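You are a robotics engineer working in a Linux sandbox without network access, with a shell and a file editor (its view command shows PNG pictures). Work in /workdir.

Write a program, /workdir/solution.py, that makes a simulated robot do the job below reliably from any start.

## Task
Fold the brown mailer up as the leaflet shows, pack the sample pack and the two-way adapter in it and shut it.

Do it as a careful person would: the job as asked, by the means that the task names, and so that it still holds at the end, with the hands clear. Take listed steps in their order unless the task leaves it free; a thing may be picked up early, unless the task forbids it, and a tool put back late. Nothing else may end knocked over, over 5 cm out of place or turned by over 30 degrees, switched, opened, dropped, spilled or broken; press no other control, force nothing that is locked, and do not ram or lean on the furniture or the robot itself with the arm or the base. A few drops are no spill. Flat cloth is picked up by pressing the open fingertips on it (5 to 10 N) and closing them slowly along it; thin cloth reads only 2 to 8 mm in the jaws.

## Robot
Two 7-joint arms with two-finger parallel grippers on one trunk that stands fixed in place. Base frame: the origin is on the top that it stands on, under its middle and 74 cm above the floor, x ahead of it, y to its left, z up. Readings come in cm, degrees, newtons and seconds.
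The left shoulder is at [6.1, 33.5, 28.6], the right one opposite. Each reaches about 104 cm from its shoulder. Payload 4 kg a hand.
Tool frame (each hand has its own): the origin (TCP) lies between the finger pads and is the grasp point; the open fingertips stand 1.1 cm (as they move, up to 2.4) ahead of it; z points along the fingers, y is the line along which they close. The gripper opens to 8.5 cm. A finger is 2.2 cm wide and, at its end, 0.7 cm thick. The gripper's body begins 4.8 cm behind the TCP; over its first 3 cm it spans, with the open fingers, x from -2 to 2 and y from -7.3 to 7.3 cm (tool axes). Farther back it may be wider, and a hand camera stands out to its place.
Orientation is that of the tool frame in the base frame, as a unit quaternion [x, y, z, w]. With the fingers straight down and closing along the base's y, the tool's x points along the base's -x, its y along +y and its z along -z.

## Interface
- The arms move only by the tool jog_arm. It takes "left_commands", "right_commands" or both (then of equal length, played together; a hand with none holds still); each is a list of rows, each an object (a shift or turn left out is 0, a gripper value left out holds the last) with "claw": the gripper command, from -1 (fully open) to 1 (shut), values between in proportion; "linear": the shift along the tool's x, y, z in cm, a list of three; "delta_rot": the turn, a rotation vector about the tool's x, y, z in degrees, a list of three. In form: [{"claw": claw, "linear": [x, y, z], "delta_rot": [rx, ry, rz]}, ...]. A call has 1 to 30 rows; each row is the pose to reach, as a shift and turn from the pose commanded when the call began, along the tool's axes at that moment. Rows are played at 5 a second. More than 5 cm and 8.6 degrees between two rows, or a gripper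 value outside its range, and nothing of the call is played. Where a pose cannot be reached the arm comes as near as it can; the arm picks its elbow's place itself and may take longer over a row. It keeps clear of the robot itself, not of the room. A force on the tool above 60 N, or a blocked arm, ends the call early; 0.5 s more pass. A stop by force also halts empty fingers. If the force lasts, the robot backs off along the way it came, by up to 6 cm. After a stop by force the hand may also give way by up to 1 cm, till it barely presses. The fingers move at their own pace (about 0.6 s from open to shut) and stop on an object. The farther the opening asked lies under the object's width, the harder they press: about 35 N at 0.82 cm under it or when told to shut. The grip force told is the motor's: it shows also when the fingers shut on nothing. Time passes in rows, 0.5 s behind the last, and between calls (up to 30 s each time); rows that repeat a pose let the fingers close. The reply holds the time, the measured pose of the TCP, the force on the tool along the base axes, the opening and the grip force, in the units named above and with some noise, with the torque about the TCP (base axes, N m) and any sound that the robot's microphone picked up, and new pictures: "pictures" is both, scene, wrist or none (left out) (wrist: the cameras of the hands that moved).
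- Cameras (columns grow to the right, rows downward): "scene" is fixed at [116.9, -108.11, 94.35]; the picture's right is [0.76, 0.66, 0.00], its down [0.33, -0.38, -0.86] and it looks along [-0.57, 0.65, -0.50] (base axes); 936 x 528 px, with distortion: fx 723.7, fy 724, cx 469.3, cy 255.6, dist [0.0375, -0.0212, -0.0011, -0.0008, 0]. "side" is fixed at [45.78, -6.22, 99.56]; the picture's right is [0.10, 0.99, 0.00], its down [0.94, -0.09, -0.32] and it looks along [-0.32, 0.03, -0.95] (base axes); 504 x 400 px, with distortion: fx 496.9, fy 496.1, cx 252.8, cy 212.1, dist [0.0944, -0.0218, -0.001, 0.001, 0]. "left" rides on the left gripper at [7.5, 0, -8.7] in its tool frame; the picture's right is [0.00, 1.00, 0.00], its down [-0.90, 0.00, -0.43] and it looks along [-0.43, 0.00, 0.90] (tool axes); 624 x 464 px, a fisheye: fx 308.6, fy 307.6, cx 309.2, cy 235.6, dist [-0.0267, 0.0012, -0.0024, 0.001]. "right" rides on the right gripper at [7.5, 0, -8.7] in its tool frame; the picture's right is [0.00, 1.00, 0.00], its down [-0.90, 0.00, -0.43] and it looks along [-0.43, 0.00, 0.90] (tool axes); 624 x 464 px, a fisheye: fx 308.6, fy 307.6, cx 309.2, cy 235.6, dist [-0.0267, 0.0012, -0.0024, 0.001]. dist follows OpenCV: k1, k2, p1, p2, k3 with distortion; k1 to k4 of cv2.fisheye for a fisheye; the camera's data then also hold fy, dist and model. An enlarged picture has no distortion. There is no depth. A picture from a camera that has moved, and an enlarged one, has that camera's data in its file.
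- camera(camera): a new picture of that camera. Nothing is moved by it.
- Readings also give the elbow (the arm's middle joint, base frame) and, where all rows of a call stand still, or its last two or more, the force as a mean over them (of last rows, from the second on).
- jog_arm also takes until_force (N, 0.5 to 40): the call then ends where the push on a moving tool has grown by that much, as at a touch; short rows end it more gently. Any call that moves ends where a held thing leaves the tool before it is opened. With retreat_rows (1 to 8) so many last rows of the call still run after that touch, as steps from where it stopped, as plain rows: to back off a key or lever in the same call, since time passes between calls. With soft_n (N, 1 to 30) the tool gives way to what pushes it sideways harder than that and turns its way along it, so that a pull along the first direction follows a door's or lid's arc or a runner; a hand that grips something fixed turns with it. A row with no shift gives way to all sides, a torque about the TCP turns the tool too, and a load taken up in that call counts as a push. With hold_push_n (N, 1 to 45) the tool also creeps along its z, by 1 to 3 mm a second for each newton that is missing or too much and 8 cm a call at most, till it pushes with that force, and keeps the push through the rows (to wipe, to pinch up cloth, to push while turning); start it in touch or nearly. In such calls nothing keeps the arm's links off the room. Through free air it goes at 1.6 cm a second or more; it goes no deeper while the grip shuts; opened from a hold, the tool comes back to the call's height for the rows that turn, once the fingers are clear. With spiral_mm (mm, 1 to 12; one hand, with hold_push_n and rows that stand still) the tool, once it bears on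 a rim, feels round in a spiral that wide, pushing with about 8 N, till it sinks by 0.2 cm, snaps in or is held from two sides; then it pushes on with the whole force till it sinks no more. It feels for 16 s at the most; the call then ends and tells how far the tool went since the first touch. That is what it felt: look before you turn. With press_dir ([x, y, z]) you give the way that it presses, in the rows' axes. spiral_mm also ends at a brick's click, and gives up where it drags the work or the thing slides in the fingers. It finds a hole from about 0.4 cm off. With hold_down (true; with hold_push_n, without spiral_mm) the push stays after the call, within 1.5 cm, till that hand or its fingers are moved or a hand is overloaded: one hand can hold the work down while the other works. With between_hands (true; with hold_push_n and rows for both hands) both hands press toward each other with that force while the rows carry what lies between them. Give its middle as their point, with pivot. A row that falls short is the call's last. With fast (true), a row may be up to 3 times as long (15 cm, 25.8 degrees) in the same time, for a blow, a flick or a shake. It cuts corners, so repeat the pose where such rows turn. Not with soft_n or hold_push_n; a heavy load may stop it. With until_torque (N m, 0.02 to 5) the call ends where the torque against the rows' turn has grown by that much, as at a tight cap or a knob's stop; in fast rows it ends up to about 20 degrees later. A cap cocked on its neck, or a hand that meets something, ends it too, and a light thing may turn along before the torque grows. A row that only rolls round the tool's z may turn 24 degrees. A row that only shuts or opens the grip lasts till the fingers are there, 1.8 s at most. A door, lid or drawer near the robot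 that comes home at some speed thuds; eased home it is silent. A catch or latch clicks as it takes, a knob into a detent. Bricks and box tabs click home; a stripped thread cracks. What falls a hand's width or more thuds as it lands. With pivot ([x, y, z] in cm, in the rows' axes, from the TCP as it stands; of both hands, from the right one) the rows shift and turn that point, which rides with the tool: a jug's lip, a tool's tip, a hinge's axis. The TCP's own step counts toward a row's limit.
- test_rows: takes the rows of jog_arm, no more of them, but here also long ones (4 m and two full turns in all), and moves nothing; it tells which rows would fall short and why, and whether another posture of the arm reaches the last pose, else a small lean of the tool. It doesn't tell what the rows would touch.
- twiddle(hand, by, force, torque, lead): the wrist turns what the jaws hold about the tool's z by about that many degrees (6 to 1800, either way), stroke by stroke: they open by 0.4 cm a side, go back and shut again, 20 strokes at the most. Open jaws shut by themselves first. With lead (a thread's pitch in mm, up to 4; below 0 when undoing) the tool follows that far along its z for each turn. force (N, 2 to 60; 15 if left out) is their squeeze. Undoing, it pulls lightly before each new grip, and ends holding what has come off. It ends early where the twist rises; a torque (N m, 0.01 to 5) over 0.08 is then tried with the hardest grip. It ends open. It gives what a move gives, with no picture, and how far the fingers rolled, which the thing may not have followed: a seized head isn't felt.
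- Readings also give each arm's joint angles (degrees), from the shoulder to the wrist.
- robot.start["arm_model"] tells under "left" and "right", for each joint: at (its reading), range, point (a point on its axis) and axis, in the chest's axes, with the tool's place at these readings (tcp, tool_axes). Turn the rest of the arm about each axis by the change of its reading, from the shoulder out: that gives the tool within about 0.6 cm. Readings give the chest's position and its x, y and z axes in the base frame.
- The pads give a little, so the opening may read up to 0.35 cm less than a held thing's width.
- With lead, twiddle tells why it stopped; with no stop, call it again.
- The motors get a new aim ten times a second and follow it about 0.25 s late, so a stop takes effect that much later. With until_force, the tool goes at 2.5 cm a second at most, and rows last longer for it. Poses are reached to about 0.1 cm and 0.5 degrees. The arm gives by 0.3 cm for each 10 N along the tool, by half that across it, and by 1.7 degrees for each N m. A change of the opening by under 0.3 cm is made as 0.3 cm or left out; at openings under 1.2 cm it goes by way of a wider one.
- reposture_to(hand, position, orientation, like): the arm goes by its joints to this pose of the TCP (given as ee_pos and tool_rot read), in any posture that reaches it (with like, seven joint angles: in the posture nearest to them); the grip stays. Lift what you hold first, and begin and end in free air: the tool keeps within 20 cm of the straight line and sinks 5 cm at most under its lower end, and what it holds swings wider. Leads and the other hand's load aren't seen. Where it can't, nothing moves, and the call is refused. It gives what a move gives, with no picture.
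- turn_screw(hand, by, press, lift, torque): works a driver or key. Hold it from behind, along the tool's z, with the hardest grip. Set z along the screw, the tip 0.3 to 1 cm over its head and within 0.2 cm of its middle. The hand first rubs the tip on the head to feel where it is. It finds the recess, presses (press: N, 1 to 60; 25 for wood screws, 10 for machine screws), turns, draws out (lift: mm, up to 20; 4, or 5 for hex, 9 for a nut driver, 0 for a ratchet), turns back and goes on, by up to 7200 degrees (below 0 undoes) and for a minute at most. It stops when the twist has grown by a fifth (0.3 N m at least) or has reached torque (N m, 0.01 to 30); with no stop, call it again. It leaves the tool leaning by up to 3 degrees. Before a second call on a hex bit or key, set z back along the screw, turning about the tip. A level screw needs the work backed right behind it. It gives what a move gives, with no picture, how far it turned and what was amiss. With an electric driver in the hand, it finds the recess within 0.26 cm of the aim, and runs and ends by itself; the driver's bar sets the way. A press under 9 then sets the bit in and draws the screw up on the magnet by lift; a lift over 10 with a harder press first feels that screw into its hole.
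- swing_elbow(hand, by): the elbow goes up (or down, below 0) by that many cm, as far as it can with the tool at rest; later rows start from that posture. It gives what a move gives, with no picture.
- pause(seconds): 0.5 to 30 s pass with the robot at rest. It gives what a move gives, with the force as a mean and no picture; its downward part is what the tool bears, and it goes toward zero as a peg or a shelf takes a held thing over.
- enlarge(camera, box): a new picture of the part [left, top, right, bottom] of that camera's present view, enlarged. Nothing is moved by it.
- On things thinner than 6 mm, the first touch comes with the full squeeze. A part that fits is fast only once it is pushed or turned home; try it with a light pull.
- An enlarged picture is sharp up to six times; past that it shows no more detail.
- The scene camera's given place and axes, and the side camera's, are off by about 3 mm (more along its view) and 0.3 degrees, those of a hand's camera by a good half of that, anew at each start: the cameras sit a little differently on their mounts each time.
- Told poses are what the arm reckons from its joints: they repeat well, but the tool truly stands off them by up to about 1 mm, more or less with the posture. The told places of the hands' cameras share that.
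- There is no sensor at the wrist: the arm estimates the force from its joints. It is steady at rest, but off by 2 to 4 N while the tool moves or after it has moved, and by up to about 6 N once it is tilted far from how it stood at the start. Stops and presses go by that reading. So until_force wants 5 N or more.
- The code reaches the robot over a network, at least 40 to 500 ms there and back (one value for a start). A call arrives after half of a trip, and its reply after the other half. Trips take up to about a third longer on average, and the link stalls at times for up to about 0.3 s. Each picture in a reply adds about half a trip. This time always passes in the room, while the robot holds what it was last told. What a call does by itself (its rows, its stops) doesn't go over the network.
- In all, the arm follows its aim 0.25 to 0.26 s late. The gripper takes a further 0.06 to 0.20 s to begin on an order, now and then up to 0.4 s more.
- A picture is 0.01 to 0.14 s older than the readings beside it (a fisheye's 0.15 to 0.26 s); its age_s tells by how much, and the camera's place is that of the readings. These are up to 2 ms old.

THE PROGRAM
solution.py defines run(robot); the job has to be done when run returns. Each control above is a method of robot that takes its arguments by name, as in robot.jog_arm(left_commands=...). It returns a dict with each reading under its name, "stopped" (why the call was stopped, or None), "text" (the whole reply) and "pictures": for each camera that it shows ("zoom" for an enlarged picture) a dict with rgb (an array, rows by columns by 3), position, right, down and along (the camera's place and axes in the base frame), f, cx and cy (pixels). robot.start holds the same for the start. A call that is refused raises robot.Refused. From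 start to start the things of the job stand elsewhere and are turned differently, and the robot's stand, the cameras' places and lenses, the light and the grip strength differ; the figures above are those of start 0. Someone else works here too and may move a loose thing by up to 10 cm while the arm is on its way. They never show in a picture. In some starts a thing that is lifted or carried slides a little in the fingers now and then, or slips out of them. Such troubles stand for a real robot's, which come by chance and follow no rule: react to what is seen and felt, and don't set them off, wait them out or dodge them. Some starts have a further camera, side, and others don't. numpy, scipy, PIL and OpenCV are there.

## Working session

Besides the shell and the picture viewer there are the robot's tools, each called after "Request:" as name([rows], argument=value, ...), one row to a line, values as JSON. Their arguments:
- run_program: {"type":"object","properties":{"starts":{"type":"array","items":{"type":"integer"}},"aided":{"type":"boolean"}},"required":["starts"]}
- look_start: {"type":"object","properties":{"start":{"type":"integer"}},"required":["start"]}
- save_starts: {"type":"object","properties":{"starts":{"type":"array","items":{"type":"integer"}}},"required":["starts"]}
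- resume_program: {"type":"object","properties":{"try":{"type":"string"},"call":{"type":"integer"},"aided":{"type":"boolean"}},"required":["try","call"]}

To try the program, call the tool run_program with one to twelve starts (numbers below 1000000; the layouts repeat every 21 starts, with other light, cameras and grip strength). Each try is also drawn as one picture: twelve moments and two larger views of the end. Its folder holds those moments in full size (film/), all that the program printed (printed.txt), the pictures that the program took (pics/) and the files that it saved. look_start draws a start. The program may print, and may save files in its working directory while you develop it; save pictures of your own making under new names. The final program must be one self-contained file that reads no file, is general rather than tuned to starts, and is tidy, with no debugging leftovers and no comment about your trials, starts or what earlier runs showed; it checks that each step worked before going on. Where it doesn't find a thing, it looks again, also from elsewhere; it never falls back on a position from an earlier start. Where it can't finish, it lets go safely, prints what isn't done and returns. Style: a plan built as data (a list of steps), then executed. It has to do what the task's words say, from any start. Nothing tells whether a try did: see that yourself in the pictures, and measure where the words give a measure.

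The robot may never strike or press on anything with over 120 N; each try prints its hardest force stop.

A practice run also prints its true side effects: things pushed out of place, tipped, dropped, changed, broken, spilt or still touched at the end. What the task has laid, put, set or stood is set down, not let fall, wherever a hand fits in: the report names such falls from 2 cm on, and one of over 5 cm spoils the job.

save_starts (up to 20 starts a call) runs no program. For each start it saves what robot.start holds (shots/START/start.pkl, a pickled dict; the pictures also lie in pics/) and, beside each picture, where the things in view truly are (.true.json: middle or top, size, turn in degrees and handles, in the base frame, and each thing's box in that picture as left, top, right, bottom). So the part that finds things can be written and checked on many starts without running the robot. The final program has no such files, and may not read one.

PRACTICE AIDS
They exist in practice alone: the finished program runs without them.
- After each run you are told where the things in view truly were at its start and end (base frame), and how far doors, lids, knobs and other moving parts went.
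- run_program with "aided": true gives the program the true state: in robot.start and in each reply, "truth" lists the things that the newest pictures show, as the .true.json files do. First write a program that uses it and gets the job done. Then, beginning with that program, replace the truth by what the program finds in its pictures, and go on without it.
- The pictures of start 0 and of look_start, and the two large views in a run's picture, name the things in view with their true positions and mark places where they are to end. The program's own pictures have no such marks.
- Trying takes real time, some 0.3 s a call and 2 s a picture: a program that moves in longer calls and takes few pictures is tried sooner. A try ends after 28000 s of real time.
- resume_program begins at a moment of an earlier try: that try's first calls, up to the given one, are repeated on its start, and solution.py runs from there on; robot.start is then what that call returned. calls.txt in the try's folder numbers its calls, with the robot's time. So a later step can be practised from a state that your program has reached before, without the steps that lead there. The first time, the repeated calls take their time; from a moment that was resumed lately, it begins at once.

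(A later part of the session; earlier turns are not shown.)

```bash
cd /workdir && cat src/e_fold.py
```

```text
# ---------------------------------------------------------------- folding the walls and ears

class Flap:
    """Fingertip poses against a flap that lies `length` long in the direction `outward` from its hinge."""

    def __init__(self, box, hand, hinge, outward, length):
        self.box, self.hand, self.length = box, hand, length
        self.hinge, self.outward = np.array(hinge), np.array(outward)
        self.half_tip = np.abs(outward) @ [.75, 1.1]

    def push(self, force):
        """How hard a fingertip that feels this force pushes toward the hinge."""
        return (force @ turn([0, 0, self.box["yaw"]]))[:2] @ (self.outward * [self.hand, 1])

    def beside(self, distance, z):
        return within_reach(self.box, self.hand, *(self.hinge + self.outward * (distance + self.half_tip)), z)

    def on_edge(self, angle, radius):
        return self.beside(radius * cos(angle), radius * sin(angle) - .05)

    def on_face(self, angle):
        if angle < 90:
            return self.beside((self.length - .25 * cos(angle)) * cos(angle) + .15 * sin(angle),
                               max(self.length * sin(angle) - 1.15, .1))
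        radius = self.length - 1.3
        return self.beside(radius * cos(angle) + .15 * sin(angle), .15 + radius * sin(angle) - .15 * cos(angle))


def lift_flap(job, flap, force):
    """Lifts a flat flap by pressing the side of a fingertip against its edge."""
    arms, hand, length = job.arms, flap.hand, flap.length
    arms.travel({hand: [flap.beside(length + .8, 10), flap.beside(length + .8, 1)]})
    arms.move({hand: flap.beside(length + .8, -.2)}, step=.5, dwell=2)
    for radius in length - np.arange(.25, 1.2, .15):
        arms.move({hand: flap.beside(radius, -.2)}, step=.5, dwell=1)
        if flap.push(arms.force(hand)) > force:
            break
    arms.move({hand: [flap.on_edge(a, radius) for a in (1, 2, 4, 6, 9, 12, 15, 18, 21, 24, 28, 32, 36, 40, 45, 50)]})
    arms.travel({hand: [flap.on_edge(38, radius), flap.on_edge(26, radius),
                        flap.beside(length + .8, length * sin(24)), flap.beside(length + .8, .6)]})


def crease_flap(job, flap, peak):
    """Pushes a lifted flap far over, so that it springs back to about upright."""
    arms, hand = job.arms, flap.hand
    angles = (18, 26, 34, 42, 50, 60, 70, 80, 90, 100, 110, 120, 128, 135, 142, peak)
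    arms.move({hand: [flap.on_face(a) for a in angles]})
    arms.wait(4)
    arms.travel({hand: [flap.on_face(a) for a in (135, 120, 105, 90, 75)] + [raised(flap.on_face(65), 5)]})
    clear(job, hand)


def front_flap(box, hand, x):
    return Flap(box, hand, (x, -5.9), (0, -1), WALL)


def front_grip(job):
    """The hand and the place along the front wall where a fingertip can get at its edge, if any."""
    options = []
    for hand in HANDS:
        for x in (3.5, 4.5, 5.5, 6.5):
            table_left = job.edge - at(job.box, hand, x, -12.2, 0)[0]
            if not -1.5 < table_left < 1.4:
                strain = cramp(hand, at(job.box, hand, x, -1, 2)) + cramp(-hand, at(job.box, -hand, 5, 2, 0)) * 1.5
                options.append((strain + 5 * x + 10 * (table_left < 2), hand, x))
    return min(options)[1:] if options else None


def push_blank_back(job):
    """Slides the flat blank away from the table's edge by the edges of its side flaps."""
    def both(y, z):
        return {h: within_reach(job.box, h, 18, y, z) for h in HANDS}
    job.arms.travel(both(-8.5, 8))
    job.arms.travel(both(-8.5, 1))
    job.arms.move(both(-8.5, -.1), step=.5)
    job.arms.move(both(-3.2, -.1), step=.6)
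    job.arms.move(both(-4.5, 1))
    clear(job, *HANDS)


def raise_front(job):
    job.look()
    if not job.folds.get("front") and not front_grip(job):
        push_blank_back(job)
        job.look()
    hand, x = front_grip(job) or (LEFT, 3.5)
    hold_floor(job, -hand, 8.5 - x, 2, 10)
    peak = 157
    if job.folds.get("front", 0) < 15:
        lift_flap(job, front_flap(job.box, hand, x), 11)
    for _ in range(2):
        flap = front_flap(job.box, hand, x)
        if peak > 157 or job.arms.aim[hand][2] > 5:
            job.arms.travel({hand: [flap.beside(WALL + 1, 10), flap.beside(WALL + 1, .6)]})
        crease_flap(job, flap, peak)
        angle = job.angle("front", (88, 100, 75, 60, 45, 30, 15, 0))
        if not 15 < angle < 85:
            break
        peak += 4
    require(angle > 80, "the front wall does not stand")
    clear(job, -hand)


BLANK_BLOCKS = ((22.8, -6.1, 6.1), (14.4, -7, 12), (13.6, 12, 21.5), (10.5, 12, 22.6), (7.8, 12, 29.35))
FINGER_BLOCKS = ((27, 0, 3), (17.5, 7, 10.5))


def room_around(points, places, blocks=BLANK_BLOCKS):
    """For each place (x, y, yaw) of the blank with its front wall up, how far the points stay from it.

    Each block is half a width in the mailer's x, and a range of its y.
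    """
    offsets = points[None, :, :2] - places[:, None, :2]
    c, s = cos(places[:, 2:]), sin(places[:, 2:])
    x, y = abs(offsets[..., 0] * c + offsets[..., 1] * s), offsets[..., 1] * c - offsets[..., 0] * s
    return np.min([np.hypot(np.maximum(x - half, 0), np.maximum(np.maximum(near - y, y - far), 0))
                   for half, near, far in blocks], axis=(0, 2))


def work_route(job, names):
    """Where to fold the rest and the way there past these items, as places (x, y, yaw).

    The lid has to come out from under the robot's mast, the floor has to stay on the table.
    """
    start = np.array([job.box["x"], job.box["y"], job.box["yaw"]])
    farthest = min(job.edge - 2, 35)
    goals = np.array([(x, y, yaw) for x in farthest - np.arange(4) for y in np.arange(-18, 19)
                      for yaw in np.arange(66, 115, 3)], float)
    bases = np.array([(0, 0), shoulder(LEFT)[:2], shoulder(RIGHT)[:2]])
    cost = 50 * np.maximum(5.4 - room_around(bases, goals), 0)
    cost += 5 * np.maximum(goals[:, 0] + 5 * abs(cos(goals[:, 2])) + 1.5 - job.edge, 0)
    cost += .1 * abs(goals[:, 1]) + .005 * (goals[:, 2] - 90) ** 2 + .3 * (farthest - goals[:, 0])
    outlines = [job.items[name].points("rim")[::5] for name in names]
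    for outline in outlines:
        cost += 4 * np.maximum(1.2 - room_around(outline, goals, FINGER_BLOCKS), 0)
    for hand in HANDS:
        ear = goals[:, :2] + hand * 14 * heading(goals[:, 2]).T + 9 * heading(goals[:, 2] + 90).T
        cost += .1 * np.maximum(26 - np.linalg.norm(ear - shoulder(hand)[:2], axis=1), 0) ** 2
    goals, cost = goals[np.argsort(cost)[:400]], np.sort(cost)[:400]
    rearmost = min(job.box.points("rim")[:, 0].min(), 0)
    best = None
    for ahead in ((.5, .5, .5), (.2, .9, .5), (.25, .5, .9), (.3, .9, .9), (.7, .3, .3), (.7, .8, .2), (.7, .2, .8)):
        vias = start + (goals - start) * ahead
        track = np.concatenate([np.linspace(start + 0 * vias, vias, 6)[1:], np.linspace(vias, goals, 6)[1:]])
        behind = (track[..., 0] - 29.35 * sin(track[..., 2]) - 6.5 * abs(cos(track[..., 2]))).min(0)
        total = cost + 3 * np.maximum(rearmost - behind, 0) + .02 * np.ptp(ahead)
        for outline in outlines:
            total += 4 * np.maximum(1.5 - room_around(outline, track.reshape(-1, 3)).reshape(10, -1).min(0), 0)
        i = total.argmin()
        if best is None or total[i] < best[0]:
            best = total[i], [start, vias[i], goals[i]]
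    return best[1]


def rolling_place(job, place):
    """Where the side walls are rolled in, if the ears are folded at this place."""
    return np.array(place if abs(place[1]) < 4.5 else (min(job.edge - 2.5, 35), 0, 90))


def room_for_work(job, points, route):
    """How far the points stay from the blank on its route and from the fingers that work round it."""
    places = np.array(route + [rolling_place(job, route[-1])])
    track = np.linspace(places[:-1], places[1:], 6).reshape(-1, 3)
    return min(room_around(points, track).min(), room_around(points, places[-2:], FINGER_BLOCKS).min())


def carry_blank(job):
    """Slides the blank by its front wall to where both hands can work on it."""
    job.look()
    places = [job.box.at(*place) for place in work_route(job, job.found)]
    lean = 90 - job.box["front"]

    def grip(box, hand, facing, height=3., opening=0.):
        return at(box, hand, 5, -5.9 - height * sin(lean), .15 + height * cos(lean), facing, 0, -lean, opening)

    def strain(option):
        poses = [grip(box, *option) for box in places]
        return max(cramp(option[0], p) for p in poses) + 3 * max(max(abs(winding(option[0], p)) for p in poses) - 150, 0)

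    hand, facing = min([(h, f) for h in HANDS for f in (90, -90)], key=lambda o: strain(o) + 8 * (o[1] < 0))
    job.arms.travel({-hand: shifted(hover(job, -hand), [0, -hand * 8, 4])})
    job.arms.travel({hand: grip(job.box, hand, facing, 11, 4)})
    require(np.linalg.norm(job.look().centre - places[0].centre) < 1, "the mailer has moved")
    job.arms.travel({hand: grip(job.box, hand, facing, 3, 4)})
    pinch(job, hand, grip(job.box, hand, facing), .3, "front wall")
    job.arms.move({hand: [grip(box, hand, facing) for box in places[1:]]}, step=1.5, holding=True)
    check_pinch(job, hand, .3)
    let_go(job, hand)
    job.box = places[-1]
    clear(job, *HANDS)
    box = job.look()
    require(np.linalg.norm(box.centre - places[-1].centre) < .8 and abs(box["yaw"] - places[-1]["yaw"]) < 2.5,
            "the mailer is not at its work place")
    job.lead = LEFT if box["y"] < -4 else RIGHT


def fold_front_ear(job, hand):
    hold_floor(job, -hand)
    arms, box = job.arms, job.box

    def on_ear(angle, z=2.1):
        facing = np.clip(angle, 0, 90)
        off = .15 + .75 * abs(sin(angle - facing)) + 1.1 * abs(cos(angle - facing))
        return within_reach(box, hand, 9 + 3.7 * cos(angle) + off * sin(angle),
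                            -6.2 + 3.7 * sin(angle) - off * cos(angle), z, facing)

    arms.travel({hand: [within_reach(box, hand, 12.2, -11.5, z) for z in (12, 2.1)]})
    arms.move({hand: [on_ear(a) for a in (-26, -13, 0, 13, 26, 39, 52, 65, 78, 91, 104, 117, 130, 138, 146)]})
    arms.wait(4)
    arms.travel({hand: [on_ear(a) for a in (125, 105, 85, 70)] + [on_ear(70, 10)]})
    clear(job, hand)
    require(job.angle(("front ear", hand), (86, 60, 40, 20, 0, -20)) > 50, "the front ear is not folded in")


def fold_back_ear(job, hand):
    hold_floor(job, -hand)
    flap = Flap(job.box, hand, (9, 8.6), (1, 0), 5.4)
    lift_flap(job, flap, 8)
    crease_flap(job, flap, 149)
    require(job.angle(("back ear", hand), (86, 60, 40, 20, 0)) > 65, "the back ear does not stand")


def true_front(job, hand):
    """Sets the front wall just short of upright, where the side walls roll in past its ears."""
    hold_floor(job, -hand)
    for extra in (0, 2, 6, None):
        angle = job.angle("front", (86,))
        if 85.5 < angle < 90.5 or extra is None:
            break
        flap = front_flap(job.box, hand, 5)
        if angle < 88:
            start, end = flap.beside(3.5, 4.5), flap.on_face(88 + extra)
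        else:
            start, end = flap.beside(-4.5, 4.5), flap.beside(-2.35 + WALL * cos(88 - extra), 4.5)
        job.arms.travel({hand: [raised(start, 7), start]})
        job.arms.move({hand: end}, step=.6, dwell=2)
        job.arms.travel({hand: start})
        clear(job, hand)
    require(83.5 < angle < 92.5, "the front wall does not stay upright")


def on_back_ear(box, hand, angle, slant, opening=0., away=0.):
    """The pinch on a back ear when the back wall is raised by `angle`."""
    p = at(box, hand, 9.05, 5.9 + 3.6 * cos(angle) - 3.1 * sin(angle), .15 + 3.6 * sin(angle) + 3.1 * cos(angle),
           0, 0, 90 - angle - slant, opening)
    return withdrawn(p, away - 1.6)


def take_back_ear(job, hand, start, end, slant):
    """Pinches a back ear so that the arm can swing the back wall from `start` to `end`."""
    arms, box = job.arms, job.box
    while max(cramp(hand, on_back_ear(box, hand, a, slant)) for a in np.linspace(start, end, 8)) > 0 and slant + end < 155:
        slant += 2
    above = on_back_ear(box, hand, start, slant, 3.5, 8)
    arms.travel({hand: [raised(above, 2), above]})
    arms.move({hand: on_back_ear(box, hand, start, slant, 3.5)})
    pinch(job, hand, on_back_ear(box, hand, start, slant), .3, "back ear")


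def swing_back_wall(job, hand, goal):
    """Turns the hand that holds a back ear about the back wall's hinge until the wall stands at the goal."""
    arms = job.arms
    for _ in range(3):
        hinge, axis = at(job.box, hand, 0, 5.9, .15)[:3], np.r_[heading(job.box["yaw"]), 0]
        way = goal - job.folds["back"]
        arms.move({hand: [swung(arms.aim[hand], hinge, a * axis) for a in np.linspace(0, way, 2 + int(abs(way) / 6))[1:]]})
        check_pinch(job, hand, .3)
        if abs(job.angle("back", (goal - 1, goal - 10, goal - 25, goal - 45)) - goal) < 2.5:
            break
    require(abs(job.folds["back"] - goal) < 6, "the back wall does not follow the hand")


def raise_back(job, hand):
    """Raises the back wall hand over hand. The other hand is left holding it upright."""
    job.folds.setdefault("back", 0)
    if not job.holds[hand] and job.holds[-hand] != "back ear":
        hold_floor(job, -hand)
        angle = job.angle("back", (job.folds["back"], 0, 10, 20, 30, 40, 50))
        take_back_ear(job, hand, angle, 52, 75)
        swing_back_wall(job, hand, 52)
    if job.holds[-hand] != "back ear":
        clear(job, -hand)
        angle = job.angle("back", (job.folds["back"], 10, 20, 30, 40, 50, 60, 70))
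        take_back_ear(job, -hand, angle, 91, 38 + max(51 - angle, 0))
    if job.holds[hand] == "back ear":
        let_go(job, hand, 3, 8)
    if not job.holds[hand]:
        press_floor(job, hand, 3, 0, 8, 25)
    job.folds["back"] = job.box["back"]
    swing_back_wall(job, -hand, 90.5)
    clear(job, hand)
    job.folds["lid"] = 0


def slide_held(job, hand, x, y, yaw):
    """Slides the mailer that this hand holds to a place."""
    box, arms = job.box, job.arms
    shift = np.array([x - box["x"], y - box["y"], 0])
    if np.linalg.norm(shift) > 1.5 or abs(yaw - box["yaw"]) > 4:
        goal = shifted(swung(arms.aim[hand], np.r_[box.centre, 0], [0, 0, yaw - box["yaw"]]), shift)
        thickness = arms.width(hand)
        if shift[1] * hand < 0:
            arms.travel({-hand: shifted(hover(job, -hand), shift * [0, 1, 0])})
        arms.move({hand: [raised(arms.aim[hand], .2), raised(goal, .2), goal]}, step=1.5, holding=True)
        check_pinch(job, hand, thickness)
        job.box = box.at(x, y, yaw)
        clear(job, -hand)
        job.look()


def centre_box(job, hand):
    require(job.holds[hand], "the mailer is not held")
    slide_held(job, hand, *rolling_place(job, [job.box[key] for key in ("x", "y", "yaw")]))


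# ---------------------------------------------------------------- rolling the side walls

DRAW_RADIUS = 4.2
SIDE_STATES = {"shut": (90, 90, 90), "flat": (0, 0, 0), "creased": (52, 45, 65), "lifted": (22, 0, 0),
               "raised": (50, 2, 2), "bent": (50, 40, 5)}


def astride(box, hand, x, z, opening=0., lean=0., y=1.5):
    """A pose at a side wall, by the inner fingertip's inner corner (x, z), leaning outward by `lean`."""
    half = opening / 2 + .75
    p = within_reach(box, hand, x + half * cos(lean), y, z - half * sin(lean), lean_y=-12, opening=opening)
    p[4:6] += hand * lean * heading(box["yaw"])
    return p


def on_wall(box, hand, x, z, opening=0.):
    return within_reach(box, hand, x, 0, z, lean_y=-12, opening=opening)


def raise_side(job, hand, flat):
    """Pushes a side flap upright. A flat one is tipped up by the holding hand, so that a fingertip gets under it."""
    arms, box = job.arms, job.box

    def under(angle, radius, lean):
        return astride(box, hand, 9.33 + radius * cos(angle), .15 + radius * sin(angle), lean=lean)

    arms.travel({hand: [astride(box, hand, 25, 12, lean=45), astride(box, hand, 24, 1.3, lean=45)]})
    if flat:
        level, pivot = arms.aim[-hand], at(box, -hand, 9.33, 0, 0)[:3]
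        tipped = [swung(level, pivot, hand * angle * np.r_[front_of(box), 0]) for angle in (2, 4, 6.5)]
        arms.move({-hand: tipped}, dwell=1)
        arms.move({hand: astride(box, hand, 20.9, 1.3, lean=45)}, step=1)
        arms.move({-hand: tipped[1::-1] + [level], hand: [under(a, 11.6, 45) for a in (8, 11, 14)]})
        arms.press(-hand, 12)
    path = ((14, 11.6, 45), (24, 11.6, 45), (35, 11.5, 45), (45, 11.2, 45), (55, 10.7, 42), (65, 10.2, 36),
            (75, 9.8, 30), (83, 9.5, 25), (89, 9.3, 20))
    arms.move({hand: [under(*k) for k in path]}, step=1.2)


def bend_over(job, hand):
    """Bends the flap over the upright outer wall and spreads the fingers across it."""
    def over(angle, distance, lean, opening=0.):
        return astride(job.box, hand, 9.33 + distance * cos(angle), 6.45 + distance * sin(angle), opening, lean)

    path = (100, 3, 15), (115, 2.8, 12), (130, 3, 9), (145, 3.8, 6), (158, 4.8, 3), (168, DRAW_RADIUS + 1.45, 0)
    job.arms.move({hand: [over(*k) for k in path]}, step=.6)
    job.arms.move({hand: over(168, DRAW_RADIUS + 1.45, 0, DRAW_RADIUS + 1.8)}, step=.5, dwell=1)


def gather_side(job, hand):
    """Pushes a creased side wall that stands half open upright, with the fingers spread across it."""
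    def by_outer_finger(x, z, opening, lean):
        return astride(job.box, hand, x - (opening + .75) * cos(lean), z + (opening + .75) * sin(lean), opening, lean)

    job.arms.travel({hand: [by_outer_finger(19, 12, 8, 45), by_outer_finger(15, 3, 8, 45)]})
    path = (9.6, 3, 8, 45), (9.6, 3.6, 7, 32), (9.6, 4.3, 6, 18), (9.7, 4.8, 5.6, 6)
    job.arms.move({hand: [by_outer_finger(*k) for k in path]}, step=.8)


def squeezing(box, hand, x, z, opening, lean=0.):
    half = opening / 2 + .75
    return astride(box, hand, x - half * cos(lean), z + half * sin(lean), opening, lean)


def squeeze_side(job, hand, first):
    """Draws the inner wall down from the angle `first` and squeezes it against the ears."""
    arms, box = job.arms, job.box

    def drawing(angle, outer, lean):
        x = 8.67 - DRAW_RADIUS * cos(angle) - .15 * sin(angle)
        z = 6.33 - DRAW_RADIUS * sin(angle) + .15 * cos(angle)
        return astride(box, hand, x - .75 * cos(lean), z + .75 * sin(lean), outer - x - 3.7 * sin(lean), lean)

    job.holds[hand] = "side flap"
    for part in (((2, 10.5, 0), (13, 10.4, 0)), ((24, 10.2, 0), (36, 9.9, -4)), ((46, 9.7, -8), (56, 9.6, -10)),
                 ((63, 9.55, -10),)):
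        if part[0][0] >= first:
            arms.move({hand: [drawing(*k) for k in part]}, step=.5)
    for x, opening, lean in ((8.75, 1.9, -8), (8.85, 1.3, -6), (8.95, .7, -3), (9, 0, 0), (8.95, 0, 3), (9, 0, 0)):
        arms.move({hand: squeezing(box, hand, x, 2.85, opening, lean)}, step=.5, dwell=1)
    check_pinch(job, hand, 1)


def seat_tabs(job, hand):
    """Drags the pinched inner wall down into the floor's slots, then presses on the ridge till the tabs click."""
    arms, box = job.arms, job.box
    pinched, top, clicks = arms.aim[hand], arms.measured(hand)[2], arms.clicks
    for depth in (1, 1.3, 1.6, 1.9, 2.2):
        arms.move({hand: raised(pinched, -depth)}, step=.4, dwell=1)
        if top - arms.measured(hand)[2] > .35:
            break
    slack = raised(pinched, arms.measured(hand)[2] - pinched[2] - .2)
    arms.move({hand: slack}, step=.5)
    for opening in (1.3, 2.6):
        arms.move({hand: opened(slack, opening)}, step=.5, dwell=1)
    job.holds[hand] = None
    arms.travel({hand: [on_wall(box, hand, 9, 8, 2.6), on_wall(box, hand, 8.35, 8)]})
    arms.move({hand: on_wall(box, hand, 8.35, 7)}, dwell=2)
    arms.press(hand, 25, rows=6)
    height = 7 + arms.aim[hand][2] - on_wall(box, hand, 8.35, 7)[2]
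    arms.rise(hand, 1.5)
    clear(job, hand)
    return arms.clicks > clicks or 6 < height < 6.45


def side_state(job, hand):
    """Looks how far a side has been folded."""
    keys = [(part, hand) for part in ("outer", "ridge", "inner")]
    choices = [dict(zip(keys, angles)) for angles in SIDE_STATES.values()]
    job.views = job.eyes.views()
    box = likeliest(job.box.varied(job.folds), job.views, choices, keys)
    job.folds.update({key: box[key] for key in keys})
    job.look()
    return list(SIDE_STATES)[choices.index({key: box[key] for key in keys})]


def roll_side(job, hand):
    """Folds a side wall up and over the ears and presses its tabs into the floor's slots."""
    require(job.holds[-hand], "the mailer is not held")
    state = side_state(job, hand)
    if state == "shut":
        pinch_wall(job, hand, "side flap")
    elif state == "creased":
        gather_side(job, hand)
        squeeze_side(job, hand, 24)
    else:
        raise_side(job, hand, state == "flat")
        bend_over(job, hand)
        squeeze_side(job, hand, 0)
    seated = seat_tabs(job, hand)
    require(side_state(job, hand) == "shut", "the side wall has sprung open")
    require(seated, "the tabs are not in their slots")
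    job.folds.update({"front": 89, "back": 89})


def pinch_wall(job, hand, what):
    arms, box = job.arms, job.box
    arms.travel({hand: [on_wall(box, hand, 8.9, 12, 3), on_wall(box, hand, 8.9, 8.5, 3)]})
    arms.move({hand: on_wall(box, hand, 8.9, 2.8, 3)})
    pinch(job, hand, on_wall(box, hand, 9, 2.8), 1, what)


def take_wall(job, hand):
    """This hand takes the mailer by its finished side wall and the other lets go."""
    if not job.holds[hand]:
        job.look()
        pinch_wall(job, hand, "side wall")
    if job.holds[-hand]:
        let_go(job, -hand)
        clear(job, -hand)


def set_box_back(job, hand):
    """Slides the box wholly onto the table."""
    take_wall(job, hand)
    job.arms.rise(hand, .3)
    job.look()
    x = min(job.edge - 6.5, 30)
    slide_held(job, hand, x, 0, 90)
    let_go(job, hand)
    clear(job, hand)
    require(abs(job.look()["x"] - x) < 2, "the box is not where it was slid")
```

```bash
cd /workdir && cat src/f_pack.py
```

```text
# ---------------------------------------------------------------- finding a way round the mailer

CARRY_HEIGHT = 9
POSTS = np.concatenate([chain([(0, 0, 2), (0, 0, 10)], 4.5), chain([(0, 0, 10), (0, 0, 60)], 2.2)]
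                       + [chain([shoulder(hand) * [1, 1, 0], shoulder(hand)], 4) for hand in HANDS])


def standing_card(job):
    points = job.box.points("face")
    return cKDTree(np.r_[points[points[:, 2] > 1], [[0, 0, -100]]])


def leeway(card, hand, p):
    """What a pose has to spare.

    That is to the card, the robot's posts, the table and the room behind the robot, in reach and at the last two joints.
    """
    tool, joints = frame_of(p), [shoulder(hand), elbow(hand, p), wrist(p)]
    balls = hand_balls(tool, p[6])
    load = chain([p[:3] + tool[:3, 0] * [k, k, 0] + [0, 0, 1.3] for k in (-3, 3)], 1.7)
    whole = np.r_[balls, load, chain(joints, 4.5)]
    bend = np.degrees(np.arccos(np.clip(unit(joints[2] - joints[1]) @ tool[:3, 2], -1, 1)))
    span = np.linalg.norm(joints[2] - joints[0])
    return np.array([(card.query(whole[:, :3])[0] - whole[:, 3]).min(),
                     (cdist(balls[:, :3], POSTS[:, :3]) - balls[:, 3:] - POSTS[:, 3]).min(),
                     moved(tool, (7.5, 0, -10.5))[2] - 4, (balls @ [1, 0, .35, -1]).min() + 11,
                     min(span - 25.29, 72 - span), 118 - bend, 162 - abs(winding(hand, p))])


def route(job, hand, start, goal):
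    """The shortest way for a hand, straight or by one turning point or over the lid, if there is any."""
    card = standing_card(job)
    ends = [leeway(card, hand, eased(hand, p)) for p in (start, goal)]
    needed = np.min(ends + [[1.4, 2.5, 0, 0, 0, 0, 0]], 0) - .1

    def level(p, z):
        return raised(p, max(z - p[2], 0))

    def length(a, b):
        return np.linalg.norm((b - a)[:3]) + .15 * abs(b - a)[3:6].sum()

    def is_free(a, b):
        poses = np.linspace(a, b, 2 + int(length(a, b) / 2.5))
        return all((leeway(card, hand, eased(hand, p)) > needed).all() for p in poses)

    first, last = level(start, CARRY_HEIGHT), level(goal, CARRY_HEIGHT)
    ways = [[], [level(start, 28), level(goal, 28)]]
    ways += [[np.r_[x, y, CARRY_HEIGHT + 1, like[3:]]] for like in (start, goal)
             for x, y in grid([16, 23, 30, 37, 43], np.arange(-48, 49, 8))]
    ways = [[first, *way, last] for way in ways]
    for way in sorted(ways, key=lambda way: sum(map(length, way, way[1:]))):
        if all(map(is_free, way, way[1:])):
            return way + [goal]
    return None


def follow(job, hand, goal, **options):
    path = route(job, hand, job.arms.aim[hand], goal)
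    require(path, "there is no way round the mailer")
    job.arms.travel({hand: path}, **options)


def retire(job, hands=HANDS):
    """Takes the hands back to their lookouts, the lower one first."""
    for hand in sorted(hands, key=lambda h: job.arms.aim[h][2]):
        path = not job.holds[hand] and route(job, hand, job.arms.aim[hand], hover(job, hand))
        if path:
            job.arms.travel({hand: path})
        else:
            clear(job, hand)


# ---------------------------------------------------------------- packing

Grasp = namedtuple("Grasp", "hand facing lean")
PACKING_LEANS = (12, 20, 6, 28, 0, 34, 40)
ALL_LEANS = (12, 0, 20, -12, 28, -20, 34, -30, 40, -40, -50)


def width_of(item):
    return np.ptp(item.parts["body"].corners[:, 1])


def on_item(item, grasp, height=0.):
    """The open hand across an item, leaning along its length."""
    facing = grasp.facing + wrap(2 * (item["yaw"] - grasp.facing)) / 2
    p = by_corner(pose(*item.centre, item["z"] + .35, facing, grasp.lean * heading(facing), width_of(item) + 2.4))
    return raised(p, height)


def in_box(job, item):
    """The item's outline in the mailer's frame."""
    return moved(np.linalg.inv(job.box.frames()[None]), item.points("rim"))


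def is_packed(job, item):
    x, y, _ = in_box(job, item).T
    return abs(x).max() < 8.7 and abs(y).max() < 6.2


def is_beside(job, hand, item):
    return (item["y"] - job.box["y"]) * hand > 0


def possible_grasps(job, item, leans):
    """The grasps that suit the arms: first with the nearer arm, last leaning toward the room behind the robot."""
    card, options = standing_card(job), []
    for hand, flip, (rank, lean) in product(HANDS, (0, 180), enumerate(leans)):
        grasp = Grasp(hand, item["yaw"] + flip, lean)
        twist = winding(hand, on_item(item, grasp))
        grasp = grasp._replace(facing=grasp.facing + wrap(twist) - twist)
        poses = [on_item(item, grasp, height) for height in (0, 4, CARRY_HEIGHT)]
        if min(leeway(card, hand, p).min() for p in poses) > 0:
            order = wrist(poses[0])[0] < -3, not is_beside(job, hand, item), rank + abs(grasp.facing) / 100
            options.append((order, grasp))
    return [grasp for _, grasp in sorted(options)]


def choose_grasp(job, item, leans, destinations):
    """A grasp on the item and one of its `destinations` that an arm can reach, if there are any."""
    arms, card = job.arms, standing_card(job)
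    for grasp in possible_grasps(job, item, leans):
        hand, above = grasp.hand, on_item(item, grasp, CARRY_HEIGHT)
        aside = hover(job, -hand) if is_beside(job, hand, item) else pose(42, -45 * hand, 42, -40 * hand, (-20, 0), 8)
        if np.linalg.norm((arms.aim[-hand] - aside)[:3]) > 3:
            arms.travel({-hand: aside})
        there = route(job, hand, arms.aim[hand], above)
        if there and arms.reaches(hand, there + [on_item(item, grasp)]):
            for goal in [p for p in destinations(grasp) if leeway(card, hand, p).min() > 0][:3]:
                on = route(job, hand, opened(above, goal[6]), goal)
                if on and arms.reaches(hand, there + on):
                    return grasp, goal
    retire(job)
    return None


def look_for(job, name):
    """Looks for an item where it last lay, then all over the table, then from other places."""
    def search_views():
        views = job.eyes.views()
        return name in job.found and job.sight(name, views, job.items[name].centre) or job.sight(name, views)

    item = search_views()
    if not item:
        for x, y, facing in ((32, 32, 0), (job.box["x"] + 3, 13, 20), (21, 50, 90), (20, 13, -60), (36, 44, 90)):
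            job.arms.travel({h: [raised(job.arms.aim[h], max(28 - job.arms.aim[h][2], 0)),
                                 pose(x, y * h, 28, facing * h, opening=8)] for h in HANDS})
            item = search_views()
            if item:
                break
        retire(job)
    return item


def look_closely(job, hand, name):
    """Checks with the hand's camera that the item lies where it was seen."""
    place = job.items[name].centre
    item = job.sight(name, job.eyes.views((HAND_NAME[hand], "scene")), place)
    require(item and np.linalg.norm(item.centre - place) < 1.5, f"the {name} has moved")
    return item


def pick(job, name, grasp):
    """Picks an item up. Returns its frame in the tool's."""
    arms, hand = job.arms, grasp.hand
    follow(job, hand, on_item(job.items[name], grasp, CARRY_HEIGHT))
    arms.travel({hand: on_item(look_closely(job, hand, name), grasp, 4)})
    item = look_closely(job, hand, name)
    require(arms.move({hand: on_item(item, grasp)}, step=.5, until_force=10), f"a finger has landed on the {name}")
    job.holds[hand] = name
    arms.move({hand: opened(arms.aim[hand], width_of(item) - .9)}, step=.5, dwell=2)
    check_pinch(job, hand, width_of(item) - .2)
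    in_hand = np.linalg.inv(tool_frame(arms.reading, hand)) @ item.frames()[None]
    arms.move({hand: raised(arms.aim[hand], 2)}, step=1, holding=True)
    return in_hand


def held(job, name, hand, in_hand):
    """Looks how the item sits in the hand now. Returns its outline in the tool's frame."""
    check_pinch(job, hand, width_of(job.items[name]) - .2)
    views = [view.past(job.box) for view in job.eyes.views()]
    tool = tool_frame(job.arms.reading, hand)
    frame = tool @ in_hand
    yaw, pitch, _ = Rotation.from_matrix(frame[:3, :3]).as_euler("ZYX", degrees=True)
    guess = job.items[name].varied({**dict(zip("xyz", frame[:3, 3])), "yaw": yaw, "pitch": pitch})
    doubts = {"x": .7, "y": .7, "z": .5, "yaw": 2, "pitch": 10}
    seen = [fit(guess.at(*(guess.centre + slide * heading(yaw)), yaw), views, doubts, reaches=(1, .7, .4, .3))
            for slide in (0, -1.5, 1.5)]
    item = max([guess] + seen, key=lambda one: support(one, views))
    return moved(np.linalg.inv(tool), item.points("rim"))


def set_down(job, hand, p, outline, ground, tolerance):
    """Sets the held outline down at the pose's place, on ground that may be `tolerance` higher than told."""
    arms, name = job.arms, job.holds[hand]
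    points = moved(frame_of(p), outline)
    job.items[name] = job.items[name].at(*p[:2], p[3])
    p = shifted(p, np.r_[p[:2] - points[:, :2].mean(0), ground + .05 - points[:, 2].min()])
    arms.move({hand: raised(p, max(arms.aim[hand][2] - p[2], 2))}, step=1, holding=True)
    if arms.move({hand: raised(p, 2.5)}, step=.5, holding=True, until_force=10):
        arms.move({hand: p}, step=.4, holding=True, until_force=10)
    require(arms.measured(hand)[2] - p[2] < tolerance, "something is in the way")
    arms.move({hand: opened(arms.aim[hand], width_of(job.items[name]) + .7)}, dwell=2)
    job.holds[hand] = None
    arms.travel({hand: [withdrawn(arms.aim[hand], 3), raised(withdrawn(arms.aim[hand], 3), 7)]}, step=2)


def put_down(job, hand):
    """Lowers what the hand may still hold until it rests on something, and lets go."""
    arms, width = job.arms, width_of(job.items[job.holds[hand]])
    if abs(arms.width(hand) - width) < .6:
        arms.travel({hand: raised(arms.aim[hand], .6 - arms.aim[hand][2])}, step=.5, until_force=8)
    let_go(job, hand, width + 1)


def free_spots(job, name, room_at):
    """Bare places on the table that are handy for packing and where `room_at` tells enough room, the best first."""
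    others = [job.items[other].centre for other in job.found - {name}] + [shoulder(hand)[:2] for hand in HANDS]
    handy, views = np.array([min(job.edge - 7, 29), 34]), job.overview + job.views
    spots, found = grid(np.arange(job.edge - 6, 15, -2), np.r_[-48:-21:2, 22:49:2]), []
    cost = np.linalg.norm(abs(spots) - handy, axis=1) + .2 * np.linalg.norm(spots - job.items[name].centre, axis=1)
    for spot in spots[np.argsort(cost)]:
        if cdist([spot], others).min() > 13 and room_at(spot) > 6 and all(np.linalg.norm(spot - s) > 5 for s in found):
            patch = lifted(spot + grid(np.arange(-4, 5), np.arange(-5, 6)), 0)
            table, other = evidence(views, is_table, patch)
            if (other > 2 * (table + evidence(views, is_card, patch)[0])).mean() < .12:
                found.append(spot)
    return found[:4]


def carry_aside(job, name, room_at):
    """Takes an item to a free spot. Returns whether there was a way to."""
    item, spots = job.items[name], free_spots(job, name, room_at)

    def destinations(grasp):
        poses = [pose(*spot, CARRY_HEIGHT, facing, grasp.lean * heading(facing), width_of(item) - .9)
                 for spot in spots for facing in (0, grasp.facing)]
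        return [p for p in poses if max(cramp(grasp.hand, raised(p, -z)) for z in (0, 4, 8)) < -1.5]

    choice = spots and choose_grasp(job, item, ALL_LEANS, destinations)
    if choice:
        grasp, goal = choice
        in_hand = pick(job, name, grasp)
        follow(job, grasp.hand, goal, step=3, holding=True)
        set_down(job, grasp.hand, goal, held(job, name, grasp.hand, in_hand), 0, .9)
        retire(job)
    return bool(choice)


def drag_out(job, name, room_at):
    """Presses on an item that no arm can grasp and draws it away from the robot. Returns whether there was a way to."""
    arms, item, card = job.arms, job.items[name], standing_card(job)
    hand = LEFT if is_beside(job, LEFT, item) else RIGHT
    base = shoulder(hand)[None, :2]
    goals = [goal for goal in grid([17, 21, 25], hand * np.arange(17, 48, 2))
             if goal[0] < job.edge - 6 and cdist([goal], base) > 16 and np.linalg.norm(goal - item.centre) > 5]
    for goal in sorted(goals, key=lambda goal: np.linalg.norm(goal - item.centre)):
        line = np.linspace(item.centre, goal, 8)
        if min(map(room_at, line[4:])) < 4.5 or cdist(line[1:], base).min() < 8.5:
            continue
        for facing in hand * np.array([-30, -45, -15, 0, 30, 60]):
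            path = [by_corner(eased(hand, pose(*xy, ITEM_TOP + .3, facing), heading(facing))) for xy in line]
            there = min(leeway(card, hand, p).min() for p in path) > 0 and route(job, hand, arms.aim[hand], path[0])
            if there and arms.reaches(hand, there + path):
                arms.travel({hand: there[:-1]})
                look_closely(job, hand, name)
                arms.travel({hand: path[0]})
                arms.press(hand, 9)
                arms.press(hand, 9, [raised(p, arms.aim[hand][2] - path[0][2]) for p in path])
                job.items[name] = item.at(*goal, item["yaw"])
                arms.travel({hand: raised(arms.aim[hand], 5)})
                retire(job)
                return True
    return False


def move_aside(job, name, room_at):
    """Moves an item to where `room_at` tells enough room, by way of a place where it can be grasped if need be."""
    card = job.box.points("face")[:, :2]

    def room(spot):
        return min(room_at(spot[None]), cdist([spot], card).min())

    if not carry_aside(job, name, room):
        require(drag_out(job, name, room), f"the {name} is out of reach")
        require(look_for(job, name), f"the {name} is not in sight")
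        carry_aside(job, name, room)


def make_room(job, name, rearmost):
    """Lays an item aside if it is in the way of the folding, or behind `rearmost`, where the lid would shield it."""
    def is_amiss():
        job.look()
        item = look_for(job, name)
        return item and (item["x"] < rearmost or room_for_work(job, item.points("rim"), work_route(job, job.found)) < .8)

    if is_amiss():
        places = work_route(job, job.found - {name})
        move_aside(job, name, lambda spot: room_for_work(job, spot, places))
        require(not is_amiss(), f"the {name} is still in the way")


def pack(job, name):
    """Lays an item in its half of the box, tipping the hand so that the knuckles clear the side wall."""
    job.look()
    item = look_for(job, name)
    require(item, f"the {name} is not in sight")
    if is_packed(job, item):
        return
    inside = [job.items[other] for other in job.found - {name} if is_packed(job, job.items[other])]
    side = -np.sign(in_box(job, inside[0])[:, 0].mean()) if inside else np.sign(in_box(job, item)[:, 0].mean())

    def over_half(grasp, tilt=0.):
        return at(job.box, side, 5.5 - width_of(item) / 2, .3, CARRY_HEIGHT + 1, 0, -tilt,
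                  -np.clip(grasp.lean, 12, 28), width_of(item) - .9)

    choice = choose_grasp(job, item, PACKING_LEANS, lambda grasp: [over_half(grasp)])
    if not choice:
        move_aside(job, name, lambda spot: abs(spot[0, 1] - job.box["y"]) - 17)
        raise Failed(f"the {name} could not be packed from where it lay")
    grasp, goal = choice
    in_hand = pick(job, name, grasp)
    follow(job, grasp.hand, goal, step=3, holding=True)
    job.look()
    outline = held(job, name, grasp.hand, in_hand)
    set_down(job, grasp.hand, over_half(grasp, 9), outline, FLOOR_TOP, .9 + ITEM_TOP * len(inside))
    job.arms.travel({grasp.hand: at(job.box, grasp.hand, 0, -1.5, 14, 0, 0, -3, 8)})
    item = job.sight(name, job.eyes.views([HAND_NAME[grasp.hand]]), job.box.centre)
    retire(job)
    require(item and is_packed(job, item), f"the {name} is not in the box")
```

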